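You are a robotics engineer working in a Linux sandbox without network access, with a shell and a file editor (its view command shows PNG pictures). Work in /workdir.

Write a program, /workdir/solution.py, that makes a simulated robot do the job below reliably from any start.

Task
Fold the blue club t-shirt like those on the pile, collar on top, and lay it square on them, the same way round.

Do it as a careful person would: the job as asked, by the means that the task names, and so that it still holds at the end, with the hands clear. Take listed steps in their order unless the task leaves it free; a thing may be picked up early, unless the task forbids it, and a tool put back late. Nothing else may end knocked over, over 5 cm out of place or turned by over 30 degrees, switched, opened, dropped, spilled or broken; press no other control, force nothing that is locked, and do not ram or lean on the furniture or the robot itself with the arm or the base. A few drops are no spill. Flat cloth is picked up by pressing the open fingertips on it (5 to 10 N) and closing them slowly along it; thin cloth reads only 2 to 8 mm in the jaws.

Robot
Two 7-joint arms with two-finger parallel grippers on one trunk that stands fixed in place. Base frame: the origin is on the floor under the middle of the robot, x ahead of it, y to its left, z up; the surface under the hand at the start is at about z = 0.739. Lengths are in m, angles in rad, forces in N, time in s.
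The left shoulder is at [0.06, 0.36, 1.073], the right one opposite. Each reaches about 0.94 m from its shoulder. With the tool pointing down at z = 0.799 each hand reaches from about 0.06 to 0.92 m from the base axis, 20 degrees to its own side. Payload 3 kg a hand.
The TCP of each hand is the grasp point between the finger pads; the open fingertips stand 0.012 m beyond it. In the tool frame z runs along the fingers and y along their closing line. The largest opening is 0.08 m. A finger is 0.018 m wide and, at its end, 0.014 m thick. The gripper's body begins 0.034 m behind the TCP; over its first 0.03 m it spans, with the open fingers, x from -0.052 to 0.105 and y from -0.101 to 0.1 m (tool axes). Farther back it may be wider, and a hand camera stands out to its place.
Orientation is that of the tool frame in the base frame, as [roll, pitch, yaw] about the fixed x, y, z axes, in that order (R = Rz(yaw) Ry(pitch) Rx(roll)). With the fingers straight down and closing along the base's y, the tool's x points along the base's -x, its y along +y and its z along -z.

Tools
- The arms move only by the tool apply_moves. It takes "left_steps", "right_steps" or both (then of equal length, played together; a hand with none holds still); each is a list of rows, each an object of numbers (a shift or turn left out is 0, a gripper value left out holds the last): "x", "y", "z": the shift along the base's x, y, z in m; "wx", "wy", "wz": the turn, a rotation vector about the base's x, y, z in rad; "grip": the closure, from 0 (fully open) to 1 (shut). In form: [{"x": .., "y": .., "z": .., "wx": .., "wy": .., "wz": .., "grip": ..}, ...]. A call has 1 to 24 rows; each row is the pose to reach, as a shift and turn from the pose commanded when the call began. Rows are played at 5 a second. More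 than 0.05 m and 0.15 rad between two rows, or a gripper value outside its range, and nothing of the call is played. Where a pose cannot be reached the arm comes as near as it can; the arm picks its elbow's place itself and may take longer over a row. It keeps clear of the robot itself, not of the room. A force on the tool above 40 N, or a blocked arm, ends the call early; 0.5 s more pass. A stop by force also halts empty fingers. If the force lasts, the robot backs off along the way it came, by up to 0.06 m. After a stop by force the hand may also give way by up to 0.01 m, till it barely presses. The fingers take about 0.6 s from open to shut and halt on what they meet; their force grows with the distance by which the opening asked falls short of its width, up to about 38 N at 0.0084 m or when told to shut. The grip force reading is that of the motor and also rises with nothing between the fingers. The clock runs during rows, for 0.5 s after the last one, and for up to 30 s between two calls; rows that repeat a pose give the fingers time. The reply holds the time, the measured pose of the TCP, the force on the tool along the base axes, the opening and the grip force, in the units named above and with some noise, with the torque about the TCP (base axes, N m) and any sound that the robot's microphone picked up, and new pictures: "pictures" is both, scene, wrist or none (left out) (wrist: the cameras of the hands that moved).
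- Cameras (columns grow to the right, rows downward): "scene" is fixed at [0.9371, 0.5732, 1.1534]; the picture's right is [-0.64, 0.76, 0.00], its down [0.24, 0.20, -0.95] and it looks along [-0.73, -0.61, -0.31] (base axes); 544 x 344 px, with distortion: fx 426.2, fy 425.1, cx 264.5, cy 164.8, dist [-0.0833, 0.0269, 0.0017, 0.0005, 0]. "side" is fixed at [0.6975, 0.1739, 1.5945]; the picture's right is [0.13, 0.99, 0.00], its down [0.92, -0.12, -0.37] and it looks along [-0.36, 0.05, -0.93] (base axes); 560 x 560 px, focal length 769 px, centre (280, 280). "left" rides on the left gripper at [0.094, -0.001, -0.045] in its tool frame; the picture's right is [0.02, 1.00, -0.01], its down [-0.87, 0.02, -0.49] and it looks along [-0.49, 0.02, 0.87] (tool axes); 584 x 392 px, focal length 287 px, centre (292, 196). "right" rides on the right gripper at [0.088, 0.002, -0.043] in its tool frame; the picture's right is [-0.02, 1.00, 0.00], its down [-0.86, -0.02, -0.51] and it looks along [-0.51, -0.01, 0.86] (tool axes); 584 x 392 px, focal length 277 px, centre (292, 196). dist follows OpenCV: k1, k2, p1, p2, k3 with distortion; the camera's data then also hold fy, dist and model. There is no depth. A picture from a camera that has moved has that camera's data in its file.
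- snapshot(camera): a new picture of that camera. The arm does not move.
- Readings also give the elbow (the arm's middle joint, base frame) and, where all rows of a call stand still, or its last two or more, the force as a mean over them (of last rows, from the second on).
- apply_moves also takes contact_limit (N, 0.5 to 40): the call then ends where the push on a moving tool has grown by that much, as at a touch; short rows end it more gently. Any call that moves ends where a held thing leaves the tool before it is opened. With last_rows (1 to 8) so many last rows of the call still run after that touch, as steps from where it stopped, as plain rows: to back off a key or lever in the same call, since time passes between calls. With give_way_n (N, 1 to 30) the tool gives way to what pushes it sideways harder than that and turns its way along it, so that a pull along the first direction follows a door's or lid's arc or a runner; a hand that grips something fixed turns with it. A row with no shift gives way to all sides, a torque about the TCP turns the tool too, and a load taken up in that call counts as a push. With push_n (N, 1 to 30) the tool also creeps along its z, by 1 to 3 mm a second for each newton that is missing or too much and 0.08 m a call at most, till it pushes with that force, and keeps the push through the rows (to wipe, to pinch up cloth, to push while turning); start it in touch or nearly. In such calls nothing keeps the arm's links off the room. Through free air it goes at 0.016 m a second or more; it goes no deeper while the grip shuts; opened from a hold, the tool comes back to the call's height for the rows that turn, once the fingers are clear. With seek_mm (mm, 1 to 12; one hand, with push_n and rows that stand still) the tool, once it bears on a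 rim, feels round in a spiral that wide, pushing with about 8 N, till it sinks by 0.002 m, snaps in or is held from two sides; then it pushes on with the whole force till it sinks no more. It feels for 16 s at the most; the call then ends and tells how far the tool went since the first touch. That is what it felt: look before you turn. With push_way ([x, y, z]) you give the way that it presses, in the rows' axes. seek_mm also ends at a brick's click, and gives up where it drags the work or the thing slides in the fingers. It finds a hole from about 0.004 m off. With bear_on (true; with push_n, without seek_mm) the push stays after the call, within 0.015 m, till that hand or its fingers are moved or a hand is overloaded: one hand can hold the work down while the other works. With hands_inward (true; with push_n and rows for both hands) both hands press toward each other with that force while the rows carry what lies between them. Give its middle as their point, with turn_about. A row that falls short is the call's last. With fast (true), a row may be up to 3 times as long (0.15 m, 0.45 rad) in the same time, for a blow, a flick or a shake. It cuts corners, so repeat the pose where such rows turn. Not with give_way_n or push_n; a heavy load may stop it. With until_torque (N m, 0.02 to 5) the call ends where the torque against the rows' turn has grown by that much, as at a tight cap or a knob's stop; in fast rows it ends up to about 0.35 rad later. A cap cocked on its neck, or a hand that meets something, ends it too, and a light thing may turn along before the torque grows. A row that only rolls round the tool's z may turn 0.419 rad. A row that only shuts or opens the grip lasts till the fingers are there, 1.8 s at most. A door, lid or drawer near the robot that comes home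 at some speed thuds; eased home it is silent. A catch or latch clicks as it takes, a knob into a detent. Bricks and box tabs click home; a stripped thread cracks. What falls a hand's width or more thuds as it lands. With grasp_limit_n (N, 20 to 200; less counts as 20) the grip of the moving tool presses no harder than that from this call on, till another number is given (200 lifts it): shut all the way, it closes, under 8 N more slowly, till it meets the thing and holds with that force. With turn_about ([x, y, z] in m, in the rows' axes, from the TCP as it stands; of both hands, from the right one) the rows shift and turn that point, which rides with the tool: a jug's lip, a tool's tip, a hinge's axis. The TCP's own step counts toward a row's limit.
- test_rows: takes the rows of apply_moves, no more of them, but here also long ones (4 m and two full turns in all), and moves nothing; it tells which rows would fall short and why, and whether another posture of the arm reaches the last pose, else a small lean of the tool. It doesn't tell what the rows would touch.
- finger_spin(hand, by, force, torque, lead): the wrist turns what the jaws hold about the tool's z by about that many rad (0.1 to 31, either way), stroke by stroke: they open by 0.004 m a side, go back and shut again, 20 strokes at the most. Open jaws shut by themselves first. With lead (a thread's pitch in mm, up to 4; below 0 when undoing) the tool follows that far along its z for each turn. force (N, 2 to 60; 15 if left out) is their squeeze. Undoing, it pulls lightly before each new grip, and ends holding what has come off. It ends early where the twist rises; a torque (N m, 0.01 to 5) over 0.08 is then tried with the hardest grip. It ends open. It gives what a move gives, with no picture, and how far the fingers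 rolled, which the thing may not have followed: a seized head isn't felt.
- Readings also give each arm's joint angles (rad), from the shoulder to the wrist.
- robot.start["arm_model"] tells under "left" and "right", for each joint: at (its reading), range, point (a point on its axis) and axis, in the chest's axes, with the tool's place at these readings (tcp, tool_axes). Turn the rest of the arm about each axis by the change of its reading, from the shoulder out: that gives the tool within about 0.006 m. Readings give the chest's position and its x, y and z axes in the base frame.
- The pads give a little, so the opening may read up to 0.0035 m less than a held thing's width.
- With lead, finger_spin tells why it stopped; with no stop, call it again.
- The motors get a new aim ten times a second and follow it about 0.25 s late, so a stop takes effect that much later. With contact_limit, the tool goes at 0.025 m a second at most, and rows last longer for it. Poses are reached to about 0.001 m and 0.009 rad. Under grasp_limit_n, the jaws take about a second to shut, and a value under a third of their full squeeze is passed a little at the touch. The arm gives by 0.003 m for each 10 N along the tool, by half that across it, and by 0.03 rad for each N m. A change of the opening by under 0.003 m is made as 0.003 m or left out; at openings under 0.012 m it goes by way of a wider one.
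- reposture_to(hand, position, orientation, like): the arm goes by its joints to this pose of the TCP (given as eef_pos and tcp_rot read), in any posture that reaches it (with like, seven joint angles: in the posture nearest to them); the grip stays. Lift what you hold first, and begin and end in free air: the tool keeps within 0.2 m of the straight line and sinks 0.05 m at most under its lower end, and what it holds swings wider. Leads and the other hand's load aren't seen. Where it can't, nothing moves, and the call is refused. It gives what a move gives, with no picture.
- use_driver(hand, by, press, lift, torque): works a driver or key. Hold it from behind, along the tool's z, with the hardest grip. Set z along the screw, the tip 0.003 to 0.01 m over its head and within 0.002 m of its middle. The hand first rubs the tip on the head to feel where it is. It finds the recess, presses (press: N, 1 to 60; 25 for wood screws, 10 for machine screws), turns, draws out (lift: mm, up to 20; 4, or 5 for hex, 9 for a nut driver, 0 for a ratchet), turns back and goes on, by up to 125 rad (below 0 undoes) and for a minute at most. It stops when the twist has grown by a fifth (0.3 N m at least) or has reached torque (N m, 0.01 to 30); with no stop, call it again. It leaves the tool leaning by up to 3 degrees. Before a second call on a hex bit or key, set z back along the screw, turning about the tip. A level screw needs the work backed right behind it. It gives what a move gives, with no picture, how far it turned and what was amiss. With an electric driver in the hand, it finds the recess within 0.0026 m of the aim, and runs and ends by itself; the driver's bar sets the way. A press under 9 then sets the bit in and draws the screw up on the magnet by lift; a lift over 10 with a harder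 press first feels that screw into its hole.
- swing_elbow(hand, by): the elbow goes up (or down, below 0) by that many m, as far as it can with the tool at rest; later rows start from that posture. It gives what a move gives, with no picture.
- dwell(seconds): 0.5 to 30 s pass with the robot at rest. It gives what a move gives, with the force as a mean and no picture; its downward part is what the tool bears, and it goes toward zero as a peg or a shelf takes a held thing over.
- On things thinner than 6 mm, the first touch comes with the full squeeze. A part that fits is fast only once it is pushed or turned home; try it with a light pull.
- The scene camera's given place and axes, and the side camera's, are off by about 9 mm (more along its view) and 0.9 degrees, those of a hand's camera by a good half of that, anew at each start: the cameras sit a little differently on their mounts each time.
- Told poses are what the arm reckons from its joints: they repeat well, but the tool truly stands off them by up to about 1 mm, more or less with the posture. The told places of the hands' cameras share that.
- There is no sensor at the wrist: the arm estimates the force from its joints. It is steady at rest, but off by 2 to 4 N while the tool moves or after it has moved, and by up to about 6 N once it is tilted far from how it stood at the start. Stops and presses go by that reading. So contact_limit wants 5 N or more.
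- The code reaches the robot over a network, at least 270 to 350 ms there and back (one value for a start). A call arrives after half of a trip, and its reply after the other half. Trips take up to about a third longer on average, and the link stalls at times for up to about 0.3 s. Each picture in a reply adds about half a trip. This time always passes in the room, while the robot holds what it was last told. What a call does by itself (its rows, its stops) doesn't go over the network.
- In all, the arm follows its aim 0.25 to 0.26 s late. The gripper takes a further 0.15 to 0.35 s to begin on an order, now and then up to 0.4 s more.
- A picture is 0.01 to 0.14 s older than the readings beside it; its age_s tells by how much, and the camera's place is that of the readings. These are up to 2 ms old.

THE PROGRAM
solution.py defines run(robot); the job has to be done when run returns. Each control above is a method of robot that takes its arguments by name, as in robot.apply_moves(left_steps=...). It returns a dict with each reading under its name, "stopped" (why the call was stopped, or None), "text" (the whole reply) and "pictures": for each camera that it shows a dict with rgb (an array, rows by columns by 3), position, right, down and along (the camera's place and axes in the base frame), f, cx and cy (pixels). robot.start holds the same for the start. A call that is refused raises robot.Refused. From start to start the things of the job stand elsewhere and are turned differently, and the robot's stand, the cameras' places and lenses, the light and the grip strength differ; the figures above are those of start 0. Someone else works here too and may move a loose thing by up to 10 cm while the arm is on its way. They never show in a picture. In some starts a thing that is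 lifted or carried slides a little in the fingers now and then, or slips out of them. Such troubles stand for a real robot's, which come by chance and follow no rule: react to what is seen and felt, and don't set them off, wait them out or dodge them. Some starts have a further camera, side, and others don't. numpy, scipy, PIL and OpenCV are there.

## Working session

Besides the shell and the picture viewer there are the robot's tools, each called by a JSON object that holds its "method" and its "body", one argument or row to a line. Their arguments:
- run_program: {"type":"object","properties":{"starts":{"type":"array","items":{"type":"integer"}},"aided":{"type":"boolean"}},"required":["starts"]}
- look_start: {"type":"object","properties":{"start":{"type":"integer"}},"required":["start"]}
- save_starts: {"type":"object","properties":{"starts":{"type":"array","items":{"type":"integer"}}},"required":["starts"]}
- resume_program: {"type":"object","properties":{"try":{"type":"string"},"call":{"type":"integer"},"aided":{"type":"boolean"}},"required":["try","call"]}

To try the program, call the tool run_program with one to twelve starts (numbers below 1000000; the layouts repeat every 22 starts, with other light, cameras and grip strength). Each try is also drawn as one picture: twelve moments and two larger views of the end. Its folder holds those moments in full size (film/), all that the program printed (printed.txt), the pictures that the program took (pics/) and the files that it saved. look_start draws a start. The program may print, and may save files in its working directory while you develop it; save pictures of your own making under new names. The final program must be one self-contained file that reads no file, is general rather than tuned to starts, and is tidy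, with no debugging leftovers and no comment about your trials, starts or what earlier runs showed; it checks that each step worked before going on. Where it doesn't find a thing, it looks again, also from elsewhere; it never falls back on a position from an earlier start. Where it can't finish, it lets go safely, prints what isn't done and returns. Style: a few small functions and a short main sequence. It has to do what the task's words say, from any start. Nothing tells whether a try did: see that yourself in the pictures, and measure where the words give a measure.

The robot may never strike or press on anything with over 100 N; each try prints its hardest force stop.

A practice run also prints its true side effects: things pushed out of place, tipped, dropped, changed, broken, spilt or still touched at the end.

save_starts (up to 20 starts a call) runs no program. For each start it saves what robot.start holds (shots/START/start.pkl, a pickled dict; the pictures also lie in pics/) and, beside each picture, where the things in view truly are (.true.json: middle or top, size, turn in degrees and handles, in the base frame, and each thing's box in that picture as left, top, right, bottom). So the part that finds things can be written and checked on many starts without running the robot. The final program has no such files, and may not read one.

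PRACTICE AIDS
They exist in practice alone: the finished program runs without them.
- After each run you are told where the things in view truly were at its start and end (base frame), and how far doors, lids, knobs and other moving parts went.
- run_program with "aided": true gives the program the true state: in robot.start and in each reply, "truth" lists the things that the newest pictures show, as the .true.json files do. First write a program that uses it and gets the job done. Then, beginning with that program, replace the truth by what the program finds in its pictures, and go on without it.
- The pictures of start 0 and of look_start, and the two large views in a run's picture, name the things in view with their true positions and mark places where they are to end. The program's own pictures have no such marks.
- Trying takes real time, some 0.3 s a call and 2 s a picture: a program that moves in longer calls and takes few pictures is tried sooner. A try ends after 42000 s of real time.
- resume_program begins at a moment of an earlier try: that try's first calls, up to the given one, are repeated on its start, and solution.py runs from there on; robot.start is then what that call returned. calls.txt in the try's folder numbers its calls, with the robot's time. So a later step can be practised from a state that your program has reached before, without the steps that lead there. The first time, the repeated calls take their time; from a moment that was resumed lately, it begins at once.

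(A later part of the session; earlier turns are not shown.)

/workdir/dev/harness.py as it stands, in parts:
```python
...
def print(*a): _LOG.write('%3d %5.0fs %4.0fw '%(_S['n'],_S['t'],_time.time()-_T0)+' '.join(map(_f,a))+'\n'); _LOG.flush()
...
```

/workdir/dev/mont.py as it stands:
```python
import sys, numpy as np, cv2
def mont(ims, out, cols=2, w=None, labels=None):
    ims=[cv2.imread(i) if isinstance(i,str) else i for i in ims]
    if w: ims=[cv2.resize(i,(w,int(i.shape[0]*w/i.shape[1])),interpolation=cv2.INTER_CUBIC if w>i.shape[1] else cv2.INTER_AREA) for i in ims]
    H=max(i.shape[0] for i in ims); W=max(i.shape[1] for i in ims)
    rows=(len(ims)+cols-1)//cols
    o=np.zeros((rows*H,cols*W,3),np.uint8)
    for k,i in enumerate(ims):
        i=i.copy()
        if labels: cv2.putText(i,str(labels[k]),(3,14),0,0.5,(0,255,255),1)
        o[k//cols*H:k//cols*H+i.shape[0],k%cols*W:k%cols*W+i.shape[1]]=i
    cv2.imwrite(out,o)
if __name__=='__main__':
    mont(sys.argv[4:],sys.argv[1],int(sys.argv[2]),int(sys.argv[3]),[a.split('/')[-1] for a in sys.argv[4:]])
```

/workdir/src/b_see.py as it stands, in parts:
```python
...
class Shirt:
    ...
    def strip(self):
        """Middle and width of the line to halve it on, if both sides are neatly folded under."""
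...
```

```bash
cd /workdir && python3 - <<'E'
import glob,re,numpy as np,collections
rows=[]
for f in glob.glob('runs/0[12][0-9]_*/log.txt'):
    if '021' in f or '022' in f: continue
    L=open(f).read().split('\n')
    for i,l in enumerate(L):
        if '  pinch {' not in l: continue
        st=L[i-1] if 'passed its' in L[i-1] else ''
        hs=l.rsplit('[',1)[1].strip(']').split()
        for k,m in enumerate(re.finditer(r'([lr]):\[\((\S+),(\S+)\) \S+ (\S+) (\S+)\]',l)):
            h=m[1]; p=complex(float(m[2]),float(m[3]))-(0.06+(0.36j if h=='l' else -0.36j))
            rows.append((abs(p),h,float(m[5]),('(left' if h=='l' else '(right') in st,hs[k],f[5:16],l[:3]))
rows.sort()
for r in rows[:40]: print('%.3f %s %.2f %s %s %s %s'%r)
print(sorted(collections.Counter(r[4] for r in rows).items()))
E
sed -n 10,15p runs/020_start14/calls.txt; cat dev/looks.py; python3 dev/looks.py 4 400 0.4 runs/020_start9/look0{56,73,88}_shirt.pkl runs/020_start9/look1{09,26,41}_shirt.pkl runs/020_start0/look065_shirt.pkl runs/020_start14/look072_shirt.pkl
```

```text
0.305 r -0.12 False 0.014 020_start9/  94
0.315 r -0.12 True 0.013 020_start9/ 115
0.318 r -0.12 True 0.013 020_start9/  79
0.328 l -0.12 False 0.018 020_start5/  55
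0.329 l -0.12 False 0.014 020_start21  58
0.330 l -0.12 True 0.013 020_start14  78
0.334 l -0.12 False 0.013 019_start0/  73
0.334 l -0.12 False 0.014 020_start0/  53
0.336 l -0.36 False 0.018 020_start0/ 124
0.352 l -0.12 False 0.013 019_start13  66
0.355 r -0.12 True 0.013 020_start0/  71
0.358 l -0.12 False 0.018 020_start9/  62
0.359 l -0.12 False 0.015 020_start13  84
0.360 r -0.12 False 0.015 019_start0/ 103
0.371 l 0.00 False 0.015 020_start0/  98
0.376 l 0.00 False 0.014 019_start0/ 117
0.377 r 0.00 False 0.014 020_start9/ 147
0.379 l -0.12 False 0.015 019_start0/ 103
0.392 r -0.12 True 0.013 019_start0/  58
0.395 l 0.00 False 0.017 020_start13  50
0.395 l -0.36 False 0.018 020_start9/ 173
0.400 r 0.00 False 0.015 020_start13 127
0.402 l -0.12 False 0.015 020_start10  55
0.403 r -0.12 False 0.015 019_start0/ 184
0.406 r 0.00 False 0.014 019_start13  99
0.411 l 0.00 False 0.014 020_start5/  74
0.416 l 0.00 False 0.015 020_start3/  58
0.421 l -0.12 False 0.014 020_start20  84
0.434 r -0.36 False 0.018 020_start21 163
0.443 l -0.12 False 0.014 020_start14  96
0.444 r 0.00 False 0.016 020_start21 121
0.445 l 0.00 False 0.013 020_start13  61
0.446 r 0.00 False 0.014 020_start14 141
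0.453 l -0.12 False 0.014 020_start14 111
0.453 l 0.00 False 0.015 020_start5/  85
0.457 l -0.12 False 0.015 020_start0/  86
0.460 r -0.12 False 0.014 020_start5/ 129
0.460 l 0.00 False 0.016 020_start14  33
0.463 r -0.12 False 0.015 020_start13 100
0.464 l 0.00 False 0.016 019_start13 142
[('0.013', 21), ('0.014', 52), ('0.015', 57), ('0.016', 21), ('0.017', 8), ('0.018', 8), ('0.019', 6), ('0.020', 4), ('0.022', 2), ('0.024', 2), ('0.025', 1)]
10 14.8 s apply_moves
11 16.6 s apply_moves
12 21.4 s apply_moves
13 26.2 s apply_moves
14 28.1 s apply_moves
15 32.9 s apply_moves
import sys,glob,pickle,re
sys.path.insert(0,'/workdir/dev')
from mont import mont
exec(''.join(open(f'/workdir/src/{f}.py').read() for f in ('a_rig','b_see')))
# usage: looks.py cols px halfsize files...
cols,px,half=int(sys.argv[1]),int(sys.argv[2]),float(sys.argv[3]); ims=[];lab=[]
for f in sys.argv[4:]:
    d=pickle.load(open(f,'rb')); s=np.linspace(half,-half,px); GRID=d['at']+np.add.outer(s,1j*s)
    im=np.nan_to_num(top_view(d['pic'],d['z']+(0.008 if 'shirt' in f else 0.042))).astype('u1')[...,::-1].copy()
    P=lambda z:(int((half-(z-d['at']).imag)/2/half*px),int((half-(z-d['at']).real)/2/half*px))
    for c in d.get('corners',[]): cv2.circle(im,P(c),1,(255,255,255),-1)
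    for t in d['truth'] or []:
        if 'own_corners' in t:
            for q,c in zip(t['own_corners']+[t['neck']],[(0,0,255),(0,0,255),(0,255,0),(0,255,0),(0,255,255)]): cv2.circle(im,P(complex(*q[:2])),3,c,1)
            if 'pile' in f: cv2.polylines(im,[np.array([P(complex(*q[:2])) for q in t['corners']])],True,(255,255,255),1)
        elif 'pile' in f and t['name'].startswith('fold'):
            cv2.polylines(im,[np.array([P(complex(*t['centre'][:2])+np.exp(1j*np.radians(t['yaw']))*(a*.1075+b*.122j)) for a,b in ((1,1),(1,-1),(-1,-1),(-1,1))])],True,(255,0,255),1)
    ims.append(im); lab.append(re.sub(r'.*start(\d+)/look(\d+).*',r'\1:\2',f))
mont(ims,'/workdir/v/m.png',cols,None,lab)
```

View /workdir/v/m.png

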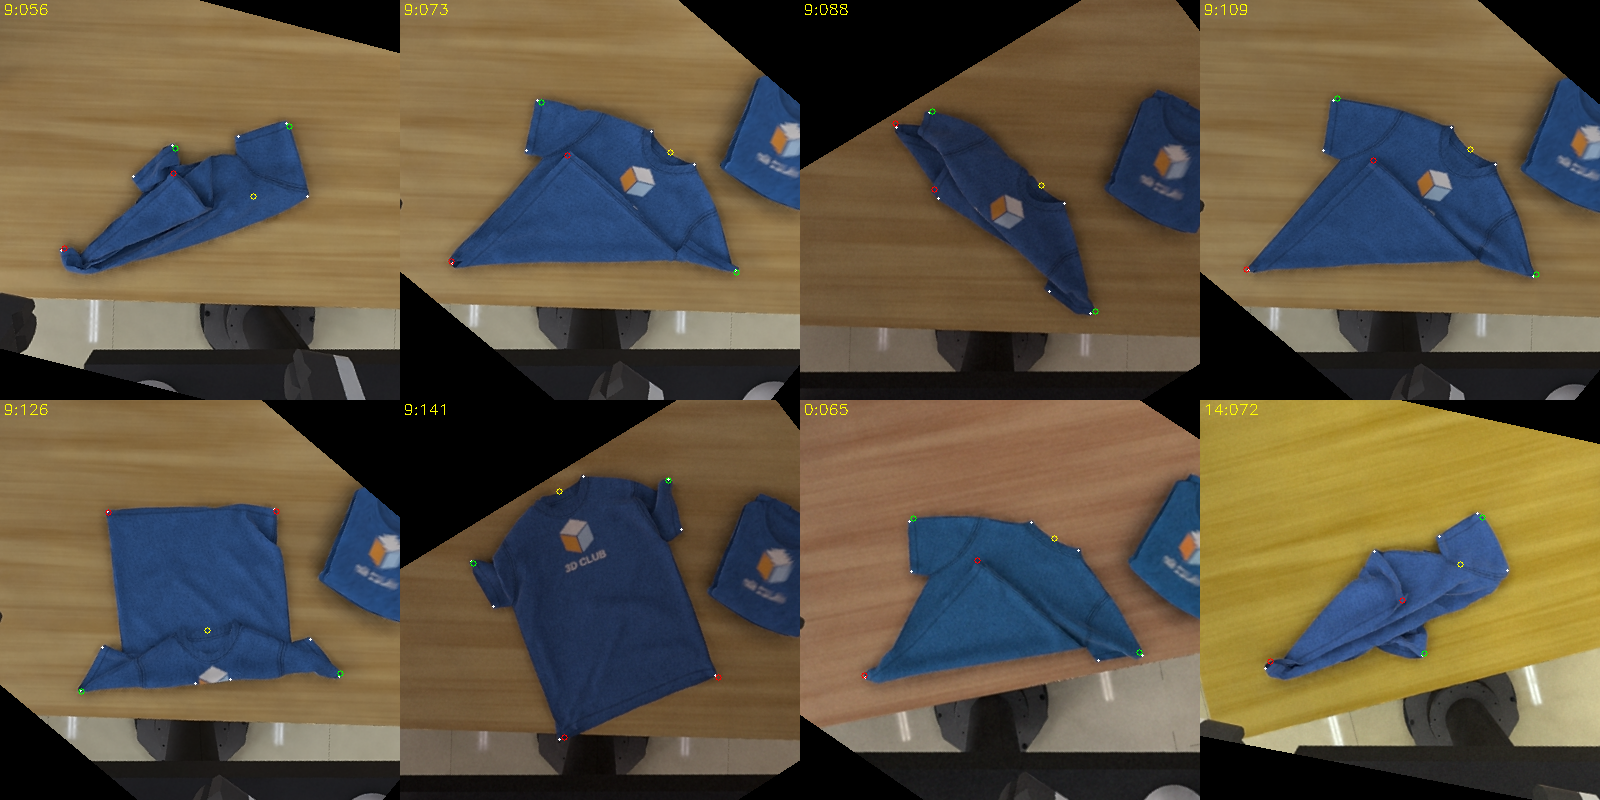

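```bash
cd /workdir && sed -n '/^105 /,/^130/p' runs/020_start0/log.txt | cut -c1-250; for s in 14 21; do echo; grep -A22 "> halve" runs/020_start$s/log.txt | cut -c1-230; done; for s in 5 6 10 11 13 20; do echo "== $s"; grep -E "SHIRT|lay |PILE|taut" runs/020_start$s/log.txt | cut -c1-150; done
```

```text
105   246s 1426w SHIRT (0.459,0.227) area 0.093 up True hem 19.632 long 0.498 open None strip [P[(0.462,0.225) 75] 0.196] 0.530
105   246s 1426w > halve_onto_pile
107   249s 1428w PILE P[(0.608,-0.396) -36] true [P[(0.609,-0.395) -35] P[(0.618,-0.401) -36]] z 0.739
107   249s 1428w > push_pile
113   264s 1439w   = True
115   269s 1442w PILE P[(0.483,-0.218) -50] true [P[(0.484,-0.218) -49] P[(0.491,-0.227) -50]] z 0.739
117   272s 1444w SHIRT (0.459,0.227) area 0.093 up True hem 19.919 long 0.497 open None strip [P[(0.462,0.225) 75] 0.196] 0.530
118   272s 1445w   lay Lay[(0.420,-0.142) line -50 back -50 [0.245 0.312]] span 0.156
124   294s 1705w   pinch {l:[(0.377,0.248) 0.025 -0.260 -0.360] r:[(0.546,0.203) 0.025 2.882 -0.360]} {l:[7.500 5.600] r:[6.900 4.800]} [0.018 0.017]
127   307s 1898w    short: apply_moves left hand out of reach, approached as far as the arm can: row 13 (row 13: the arm would meet the other arm; short by 0.021 m and 0.0 rad)
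127   307s 1898w Trying again: an arm fell short
127   307s 1898w > put_down
129   312s 1972w > draw_out
132   325s 2127w   = [(0.480,0.500)]
132   325s 2127w   = [(0.480,0.500)]
134   329s 2130w SHIRT (0.558,0.337) area 0.050 up False hem 6.882 long 0.390 open None strip None 0.290
134   329s 2130w > push_pile
140   342s 2141w   = True
142   345s 2144w PILE P[(0.606,-0.375) -28] true [P[(0.608,-0.375) -28] P[(0.611,-0.375) -30]] z 0.739
148   360s 2220w   pinch {l:[(0.639,0.189) 0.025 -1.072 0.000]} {l:[3.800 37.800] r:[80.000 0.000]} [0.014]
148   360s 2220w > draw_out
151   371s 2339w   = [(0.380,0.475)]
153   375s 2347w SHIRT (0.499,0.258) area 0.069 up False hem 9.423 long 0.496 open None strip None 0.400
159   389s 2401w   pinch {l:[(0.573,0.063) 0.025 -1.310 0.000]} {l:[3.800 30.600] r:[80.000 0.000]} [0.014]
159   389s 2401w > draw_out
162   400s 2478w   = [(0.380,0.475)]
164   403s 2485w Traceback (most recent call last):
  File "solution.py", line 1170, in run
    try: main(_Robot(robot))
         ~~~~^^^^^^^^^^^^^^^
  File "solution.py", line 1173, in main
    def main(robot): _run(robot)
                     ~~~~^^^^^^^
  File "solution.py", line 1098, in run
    work_on_shirt(scene)
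    ~~~~~~~~~~~~~^^^^^^^
  File "solution.py", line 1068, in work_on_shirt
    shirt = scene.find_shirt()
  File "solution.py", line 1137, in w
    try: r=fn(*a,**k)
           ~~^^^^^^^^
  File "solution.py", line 890, in find_shirt
    picture = self.picture_of(at, 0.58)
  File "solution.py", line 1137, in w
    try: r=fn(*a,**k)
           ~~^^^^^^^^
  File "solution.py", line 871, in picture_of
    return corrected(self.snapshot(hand), self.errors[hand])
                     ~~~~~~~~~~~~~^^^^^^
  File "solution.py", line 842, in snapshot
    return self.arms.robot.snapshot(camera=hand)['pictures'][hand]
           ~~~~~~~~~~~~~~~~~~~~~~~~^^^^^^^^^^^^^
  File "solution.py", line 1122, in call
    if _time.time()-_T0>WALL and name=='snapshot': raise RuntimeError('wall limit')
                                                   ^^^^^^^^^^^^^^^^^^^^^^^^^^^^^^^^
RuntimeError: wall limit

164   403s 2485w END

149   362s 2148w > halve_onto_pile
151   366s 2150w PILE P[(0.739,-0.293) 30] true [P[(0.741,-0.291) 31] P[(0.750,-0.279) 30]] z 0.731
151   366s 2150w > push_pile
157   380s 2161w   = True
159   385s 2165w PILE P[(0.666,-0.169) 28] true [P[(0.666,-0.167) 29] P[(0.677,-0.156) 29]] z 0.731
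161   389s 2168w SHIRT (0.593,0.146) area 0.096 up True hem 15.107 long 0.502 open None strip [P[(0.588,0.141) 52] 0.205] 0.550
162   389s 2169w   lay Lay[(0.579,-0.215) line 28 back 28 [0.245 0.312]] span 0.165
167   408s 2324w   pinch {l:[(0.516,0.198) 0.025 -0.671 -0.360] r:[(0.660,0.084) 0.025 2.471 -0.360]} {l:[5.600 31.200] r:[7.600 4.100]} [0.018 0.016]
170   419s 2428w   = True
172   422s 2430w Traceback (most recent call last):
  File "solution.py", line 1170, in run
    try: main(_Robot(robot))
         ~~~~^^^^^^^^^^^^^^^
  File "solution.py", line 1173, in main
    def main(robot): _run(robot)
                     ~~~~^^^^^^^
  File "solution.py", line 1099, in run
    return_pile(scene)
    ~~~~~~~~~~~^^^^^^^
  File "solution.py", line 1089, in return_pile
    scene.pile = scene.find_pile([scene.pile.at])
                 ~~~~~~~~~~~~~~~^^^^^^^^^^^^^^^^^
  File "solution.py", line 1137, in w

129   311s 2184w > halve_onto_pile
131   315s 2187w PILE P[(0.714,0.402) -158] true [P[(0.714,0.400) -157] P[(0.701,0.396) -160]] z 0.732
131   315s 2187w > push_pile
137   330s 2199w   = True
139   336s 2204w PILE P[(0.705,0.155) 169] true [P[(0.705,0.153) 171] P[(0.697,0.156) 169]] z 0.732
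139   336s 2204w > push_pile
145   348s 2212w   = True
147   354s 2216w PILE P[(0.708,0.138) 171] true [P[(0.707,0.137) 172] P[(0.698,0.140) 170]] z 0.732
147   354s 2216w > push_pile
153   367s 2224w   = True
155   372s 2228w PILE P[(0.710,0.123) 172] true [P[(0.709,0.121) 173] P[(0.700,0.125) 171]] z 0.732
157   375s 2231w SHIRT (0.540,-0.176) area 0.090 up True hem 19.944 long 0.493 open None strip [P[(0.546,-0.180) 107] 0.192] 0.520
158   375s 2232w   lay Lay[(0.807,0.109) line -8 back 172 [0.245 0.312]] span 0.152
163   394s 2339w   pinch {l:[(0.624,-0.154) 0.025 -2.542 -0.270] r:[(0.465,-0.205) 0.025 0.299 -0.360]} {l:[3.300 27.200] r:[5.300 28.300]} [0.018 0.018]
166   406s 2534w   = True
168   410s 2535w Traceback (most recent call last):
  File "solution.py", line 1170, in run
    try: main(_Robot(robot))
         ~~~~^^^^^^^^^^^^^^^
  File "solution.py", line 1173, in main
    def main(robot): _run(robot)
                     ~~~~^^^^^^^
  File "solution.py", line 1099, in run
== 5
 14    26s   18w PILE P[(0.853,0.350) -178] true [P[(0.854,0.348) -176] P[(0.841,0.352) -178]] z 0.740
 16    30s   20w SHIRT (0.834,0.022) area 0.029 up False hem 13.270 long 0.240 open None strip None 0.180
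 27    64s  321w SHIRT (0.524,0.323) area 0.053 up False hem 4.917 long 0.432 open None strip None 0.310
 38    98s  587w SHIRT (0.494,0.337) area 0.051 up False hem 3.221 long 0.428 open None strip None 0.290
 49   128s  856w SHIRT (0.482,0.326) area 0.049 up False hem 1.940 long 0.431 open None strip None 0.300
 50   128s  857w   lay Lay[(0.760,-0.075) line -25 back 155 [0.438 0.528]] span 0.283
 59   150s 1058w   taut 0.327 {l:[3.800 34.000] r:[3.200 24.000]}
 61   150s 1070w   lay Lay[(0.680,0.075) line 35 back -145 [0.280 0.528]] span 0.327
 68   168s 1198w SHIRT (0.618,0.107) area 0.069 up False hem 2.794 long 0.467 open None strip None 0.390
 79   197s 1437w SHIRT (0.605,0.224) area 0.060 up False hem 2.098 long 0.497 open None strip None 0.350
 90   227s 1723w SHIRT (0.631,0.192) area 0.062 up False hem 7.666 long 0.513 open None strip None 0.370
 91   227s 1724w   lay Lay[(0.800,-0.100) line -5 back 175 [0.402 0.492]] span 0.475
100   252s 1979w   taut 0.513 {l:[3.500 38.100] r:[5.300 27.700]}
107   266s 2094w SHIRT (0.704,-0.117) area 0.100 up False hem 5.359 long 0.531 open None strip None 0.570
108   266s 2095w   lay Lay[(0.800,-0.075) line -5 back 175 [0.411 0.501]] span 0.444
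116   287s 2296w   taut 0.461 {l:[3.500 32.000] r:[7.300 28.600]}
123   302s 2392w SHIRT (0.663,-0.076) area 0.124 up False hem 0.433 long 0.553 open None strip None 0.700
124   302s 2393w   lay Lay[(0.760,-0.075) line -25 back 155 [0.438 0.528]] span 0.307
131   323s 2495w   taut 0.310 {l:[3.800 26.400] r:[3.200 30.900]}
    hold.tauten(SHIRT_WIDTH - 0.026 if strips and shirt.area > 0.095 else 0.55)
    _wrap(Hold,'tauten',lambda r,h,l:(print('  taut',h.span,_hands(h.arms)),_side(h.arms,'hang')))
== 6
 15    29s   20w PILE P[(0.679,-0.380) 9] true [P[(0.680,-0.377) 11] P[(0.692,-0.383) 8]] z 0.737
 17    33s   22w SHIRT (0.714,-0.051) area 0.030 up False hem 13.389 long 0.241 open None strip None 0.180
 28    64s  271w SHIRT (0.736,0.199) area 0.062 up False hem 7.542 long 0.466 open None strip None 0.350
 39    99s  534w SHIRT (0.749,0.201) area 0.054 up False hem 10.050 long 0.462 open None strip None 0.310
 50   128s  746w SHIRT (0.724,0.203) area 0.059 up False hem 12.827 long 0.513 open None strip None 0.330
 51   128s  747w   lay Lay[(0.860,0.050) line 0 back 180 [0.280 0.492]] span 0.473
 60   156s  974w   taut 0.512 {l:[4.400 17.900] r:[4.400 20.900]}
 67   170s 1073w SHIRT (0.813,0.049) area 0.079 up False hem 3.933 long 0.524 open None strip None 0.450
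 68   170s 1073w   lay Lay[(0.840,0.000) line 5 back -175 [0.280 0.514]] span 0.404
 78   199s 1302w   taut 0.471 {l:[4.200 9.500] r:[3.500 25.500]}
 80   199s 1314w   lay Lay[(0.860,0.050) line 0 back 180 [0.280 0.493]] span 0.471
 87   216s 1416w SHIRT (0.797,0.054) area 0.087 up False hem 15.827 long 0.488 open None strip None 0.490
 98   250s 1679w SHIRT (0.732,0.180) area 0.053 up False hem 6.161 long 0.498 open None strip None 0.300
109   285s 1965w SHIRT (0.720,-0.118) area 0.042 up False hem 7.306 long 0.388 open None strip None 0.360
120   316s 2163w SHIRT (0.754,0.141) area 0.079 up True hem 2.891 long 0.537 open None strip None 0.440
121   316s 2164w   lay Lay[(0.860,0.050) line 0 back 180 [0.280 0.469]] span 0.501
129   342s 2346w   taut 0.550 {l:[3.900 24.600] r:[3.400 23.000]}
132   342s 2357w   lay Lay[(0.880,-0.075) line 0 back 180 [0.330 0.420]] span 0.550
== 10
 14    26s   17w PILE P[(0.757,-0.459) 33] true [P[(0.757,-0.456) 35] P[(0.770,-0.456) 32]] z 0.742
 16    30s   20w SHIRT (0.676,0.093) area 0.030 up False hem 13.110 long 0.242 open None strip None 0.180
 27    66s  317w SHIRT (0.556,0.192) area 0.060 up True hem 7.100 long 0.449 open None strip None 0.340
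 38   102s  609w SHIRT (0.567,0.221) area 0.072 up False hem 3.410 long 0.484 open None strip None 0.420
 49   141s  891w SHIRT (0.580,0.190) area 0.058 up False hem 4.354 long 0.511 open None strip None 0.350
 50   141s  892w   lay Lay[(0.840,0.050) line 5 back -175 [0.402 0.492]] span 0.474
 60   168s 1140w   taut 0.513 {l:[4.000 29.300] r:[4.400 33.800]}
 65   180s 1244w SHIRT (0.795,-0.008) area 0.065 up False hem 2.591 long 0.556 open None strip None 0.390
 76   210s 1443w SHIRT (0.757,0.127) area 0.063 up False hem 5.512 long 0.537 open None strip None 0.370
 77   210s 1444w   lay Lay[(0.820,0.050) line 5 back -175 [0.380 0.470]] span 0.500
 85   232s 1665w   taut 0.550 {l:[4.200 29.900] r:[4.400 28.700]}
 87   232s 1678w   lay Lay[(0.780,0.075) line 0 back 180 [0.330 0.420]] span 0.550
 92   245s 1789w SHIRT (0.678,0.090) area 0.115 up True hem 5.919 long 0.551 open None strip None 0.660
 93   245s 1790w   lay Lay[(0.840,0.075) line 5 back -175 [0.403 0.493]] span 0.469
103   270s 1958w   taut 0.513 {l:[3.600 25.700] r:[3.200 31.400]}
105   270s 1967w   lay Lay[(0.820,0.050) line 0 back 180 [0.367 0.457]] span 0.513
110   284s 2062w SHIRT (0.674,0.046) area 0.130 up False hem 0.569 long 0.564 open None strip None 0.740
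111   284s 2063w   lay Lay[(0.800,0.050) line -30 back 150 [0.438 0.528]] span 0.310
118   304s 2189w   taut 0.310 {l:[3.400 27.800] r:[3.400 30.100]}
== 11
 14    24s   17w PILE P[(0.675,-0.296) 8] true [P[(0.676,-0.295) 10] P[(0.688,-0.298) 8]] z 0.742
 16    27s   19w SHIRT (0.855,-0.013) area 0.031 up False hem 15.933 long 0.247 open None strip None 0.180
 24    43s   30w PILE P[(0.693,-0.442) 6] true [P[(0.693,-0.441) 6] P[(0.708,-0.437) 6]] z 0.742
 35    78s  282w SHIRT (0.720,0.206) area 0.059 up True hem 7.065 long 0.483 open None strip None 0.340
 46   108s  491w SHIRT (0.717,0.211) area 0.063 up False hem 35.477 long 0.522 open None strip None 0.360
 47   108s  492w   lay Lay[(0.860,0.000) line -5 back 175 [0.280 0.484]] span 0.486
 56   135s  751w   taut 0.550 {l:[5.100 37.200] r:[3.600 39.000]}
 58   135s  763w   lay Lay[(0.900,-0.025) line 0 back 180 [0.330 0.420]] span 0.550
== 13
 14    24s   17w PILE P[(0.535,-0.449) -28] true [P[(0.533,-0.449) -26] P[(0.539,-0.456) -29]] z 0.738
 16    27s   20w SHIRT (0.578,-0.015) area 0.029 up False hem 13.609 long 0.240 open None strip None 0.180
 27    58s  319w SHIRT (0.744,-0.177) area 0.057 up False hem 1.885 long 0.398 open None strip None 0.340
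 28    58s  320w   lay Lay[(0.380,-0.050) line 15 back 15 [0.438 0.528]] span 0.325
 37    79s  539w   taut 0.368 {l:[6.000 23.200] r:[2.900 35.600]}
 39    79s  550w   lay Lay[(0.400,0.050) line -25 back -25 [0.435 0.525]] span 0.368
 44    95s  711w SHIRT (0.440,0.011) area 0.059 up False hem 2.383 long 0.412 open None strip None 0.350
 55   126s  959w SHIRT (0.606,0.125) area 0.059 up False hem 2.184 long 0.447 open None strip None 0.350
 66   157s 1159w SHIRT (0.592,0.155) area 0.070 up True hem 4.661 long 0.479 open None strip None 0.410
 77   192s 1394w SHIRT (0.546,0.169) area 0.050 up False hem 20.176 long 0.501 open None strip None 0.300
 78   192s 1395w   lay Lay[(0.780,0.000) line 0 back 180 [0.406 0.496]] span 0.462
 87   221s 1706w   taut 0.477 {l:[3.900 30.500] r:[5.200 34.600]}
 94   236s 1809w SHIRT (0.640,-0.000) area 0.126 up False hem 2.120 long 0.542 open None strip None 0.720
 95   236s 1810w   lay Lay[(0.760,0.100) line -20 back 160 [0.438 0.528]] span 0.293
102   260s 1974w   taut 0.310 {l:[4.400 37.800] r:[3.600 37.100]}
107   270s 2093w SHIRT (0.595,0.166) area 0.162 up False hem 0.633 long 0.558 open None strip None 0.900
108   270s 2094w   lay Lay[(0.380,-0.050) line 15 back 15 [0.438 0.528]] span 0.308
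115   289s 2204w   taut 0.310 {l:[3.400 36.800] r:[3.400 30.000]}
120   302s 2285w SHIRT (0.563,0.006) area 0.165 up True hem 0.484 long 0.554 open P[(0.341,-0.054) 15] strip None 0.940
121   302s 2286w   lay Lay[(0.622,0.128) line -30 back 150 [-0.035 0.385]] span 0.388
129   326s 2417w   taut 0.397 {l:[3.100 30.400] r:[3.100 25.300]}
    hold.tauten(LOGO_FROM_HEM + 0.043)
    _wrap(Hold,'tauten',lambda r,h,l:(print('  taut',h.span,_hands(h.arms)),_side(h.arms,'hang')))
== 20
 14    26s   18w PILE P[(0.424,-0.464) -24] true [P[(0.424,-0.463) -22] P[(0.428,-0.480) -25]] z 0.741
 16    30s   20w SHIRT (0.639,-0.077) area 0.029 up False hem 13.458 long 0.240 open None strip None 0.180
 27    62s  317w SHIRT (0.764,-0.307) area 0.056 up False hem 10.512 long 0.435 open None strip None 0.330
 38    96s  581w SHIRT (0.748,-0.317) area 0.047 up False hem 5.665 long 0.427 open None strip None 0.280
 50   132s  864w SHIRT (0.743,-0.270) area 0.074 up False hem 4.398 long 0.499 open None strip None 0.420
 61   166s 1085w SHIRT (0.742,-0.213) area 0.071 up False hem 2.580 long 0.512 open None strip None 0.420
 62   166s 1086w   lay Lay[(0.820,-0.025) line 0 back 180 [0.400 0.490]] span 0.478
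 71   194s 1335w   taut 0.550 {l:[4.000 20.800] r:[5.300 3.500]}
 73   194s 1345w   lay Lay[(0.420,0.050) line -15 back -15 [0.330 0.420]] span 0.550
 78   208s 1450w SHIRT (0.529,0.047) area 0.114 up True hem 6.341 long 0.521 open None strip None 0.640
 79   208s 1451w   lay Lay[(0.820,-0.025) line 0 back 180 [0.399 0.489]] span 0.481
 88   237s 1707w   taut 0.512 {l:[5.600 18.300] r:[3.400 16.500]}
 95   252s 1801w SHIRT (0.674,-0.029) area 0.126 up False hem 0.257 long 0.573 open None strip None 0.730
 96   252s 1802w   lay Lay[(0.780,-0.075) line -20 back 160 [0.438 0.528]] span 0.301
104   277s 1947w   taut 0.310 {l:[3.400 26.300] r:[3.400 26.200]}
```

```bash
cd /workdir && cat dev/t3.py; ls shots | head -30; python3 dev/looks.py 6 300 0.42 runs/020_start{5,6,10,13,20}/look*_shirt.pkl
```

```text
import pickle,glob,time,sys
sys.path.insert(0,'dev')
from mont import mont
exec(''.join(open(f'src/{f}.py').read() for f in ('a_rig','b_see','c_plan')))
ims=[];lab=[];r=0.004
def px(z): return (int((0.8-z.imag)/r),int((1.15-z.real)/r))
def rect(im,p,l,w,c):
    cv2.polylines(im,[np.array([px(p.at+p.way*(a*l/2+1j*b*w/2)) for a,b in ((1,1),(1.2,0),(1,-1),(-1,-1),(-1,1))])],True,c,1)
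far=np.ones(GRID.shape)
for k,(td,tp,zt) in pickle.load(open('dev/layouts.pkl','rb')).items():
    T=Table.__new__(Table); T.__dict__=td; home=Place(*tp); t0=time.time()
    im=np.zeros((250,400,3),'u1'); im[cv2.resize(((T.from_edges(GRID)>0)&(T.from_ends(GRID)>0))[25:525,50:850][::-1,::-1].astype('u1'),(400,250))>0]=(50,60,70)
    pile=home
    if abs(home.at.imag)<0.37:
        p=list(plan_pushes(T,home,lambda q:over(0.47-abs(q.at.imag),0.06),far,1)); pile=p[0][2] if p else home
    room=Room(T,pile); rect(im,home,.227,.2,(255,100,0)); rect(im,pile,.227,.2,(255,200,200))
    strips={(h,s):plan_side_folds(room,home,h,s) for h in HANDS for s in (1,-1)}
    msg=[k,[round(float(l[0][0]),1) for l in strips.values()]]
    for s,col in ((1,(0,255,0)),(-1,(0,0,255))):
        lay=plan_lays(room,0.31,(s,),strips)[0]; E=lay.path[0][0]+0.03; rect(im,Place(lay.at+lay.back*(E/2-.02),lay.back),E,.336,col)
        best=[]
        for (ch,side),l in strips.items():
            hp=lay.at+side*1j*lay.back*.095; g=room.side_grasps(ch,hp+lay.back*(E-.07),hp)
            best.append((g+l[0][0],g,Place(l[0][1].at+l[0][1].back*.095,l[0][1].line*SIDE[ch])))
        t,g,st=min(best,key=lambda x:x[0]); rect(im,st,.47,.19,(0,255,255) if s>0 else (0,150,255))
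        grips=edge_grips(st,0.19,home); aw=lambda q:lay_on_cost(T,q)+sum(Room(T,q).near_pile(a,0.13) for a in grips)
        q=pile;n=0
        for en in (2.5,6,10):
            if aw(q)>en:
                p=list(plan_pushes(T,q,aw,np.maximum(outside(GRID,st,.47,.2),0),1))
                if p: q=p[0][2];n+=1
        if s>0: rect(im,q,.227,.2,(255,0,255))
        a=aw(q); astray=lambda p:over(abs(p.at-home.at),0.01)+over(abs(p.way-home.way),0.08); m=0
        for _ in range(5):
            if astray(q)<8: break
            p=list(plan_pushes(T,q,astray,far,0))
            if p: q=p[0][2]; m+=1
        msg.append('| lay%+d E%.2f A%d pinch %.1f strip %.1f pushes %d awk %.1f back %d %.1f'%(s,E,np.degrees(np.angle(lay.line/1j)),g,t-g,n,a,m,astray(q)))
    print(*msg,round(time.time()-t0,1)); ims.append(im); lab.append(k)
mont(ims,'v/m.png',4,None,lab)
0
1
10
11
12
13
14
15
16
17
18
19
2
20
21
22
23
24
25
3
4
5
6
7
8
9
```

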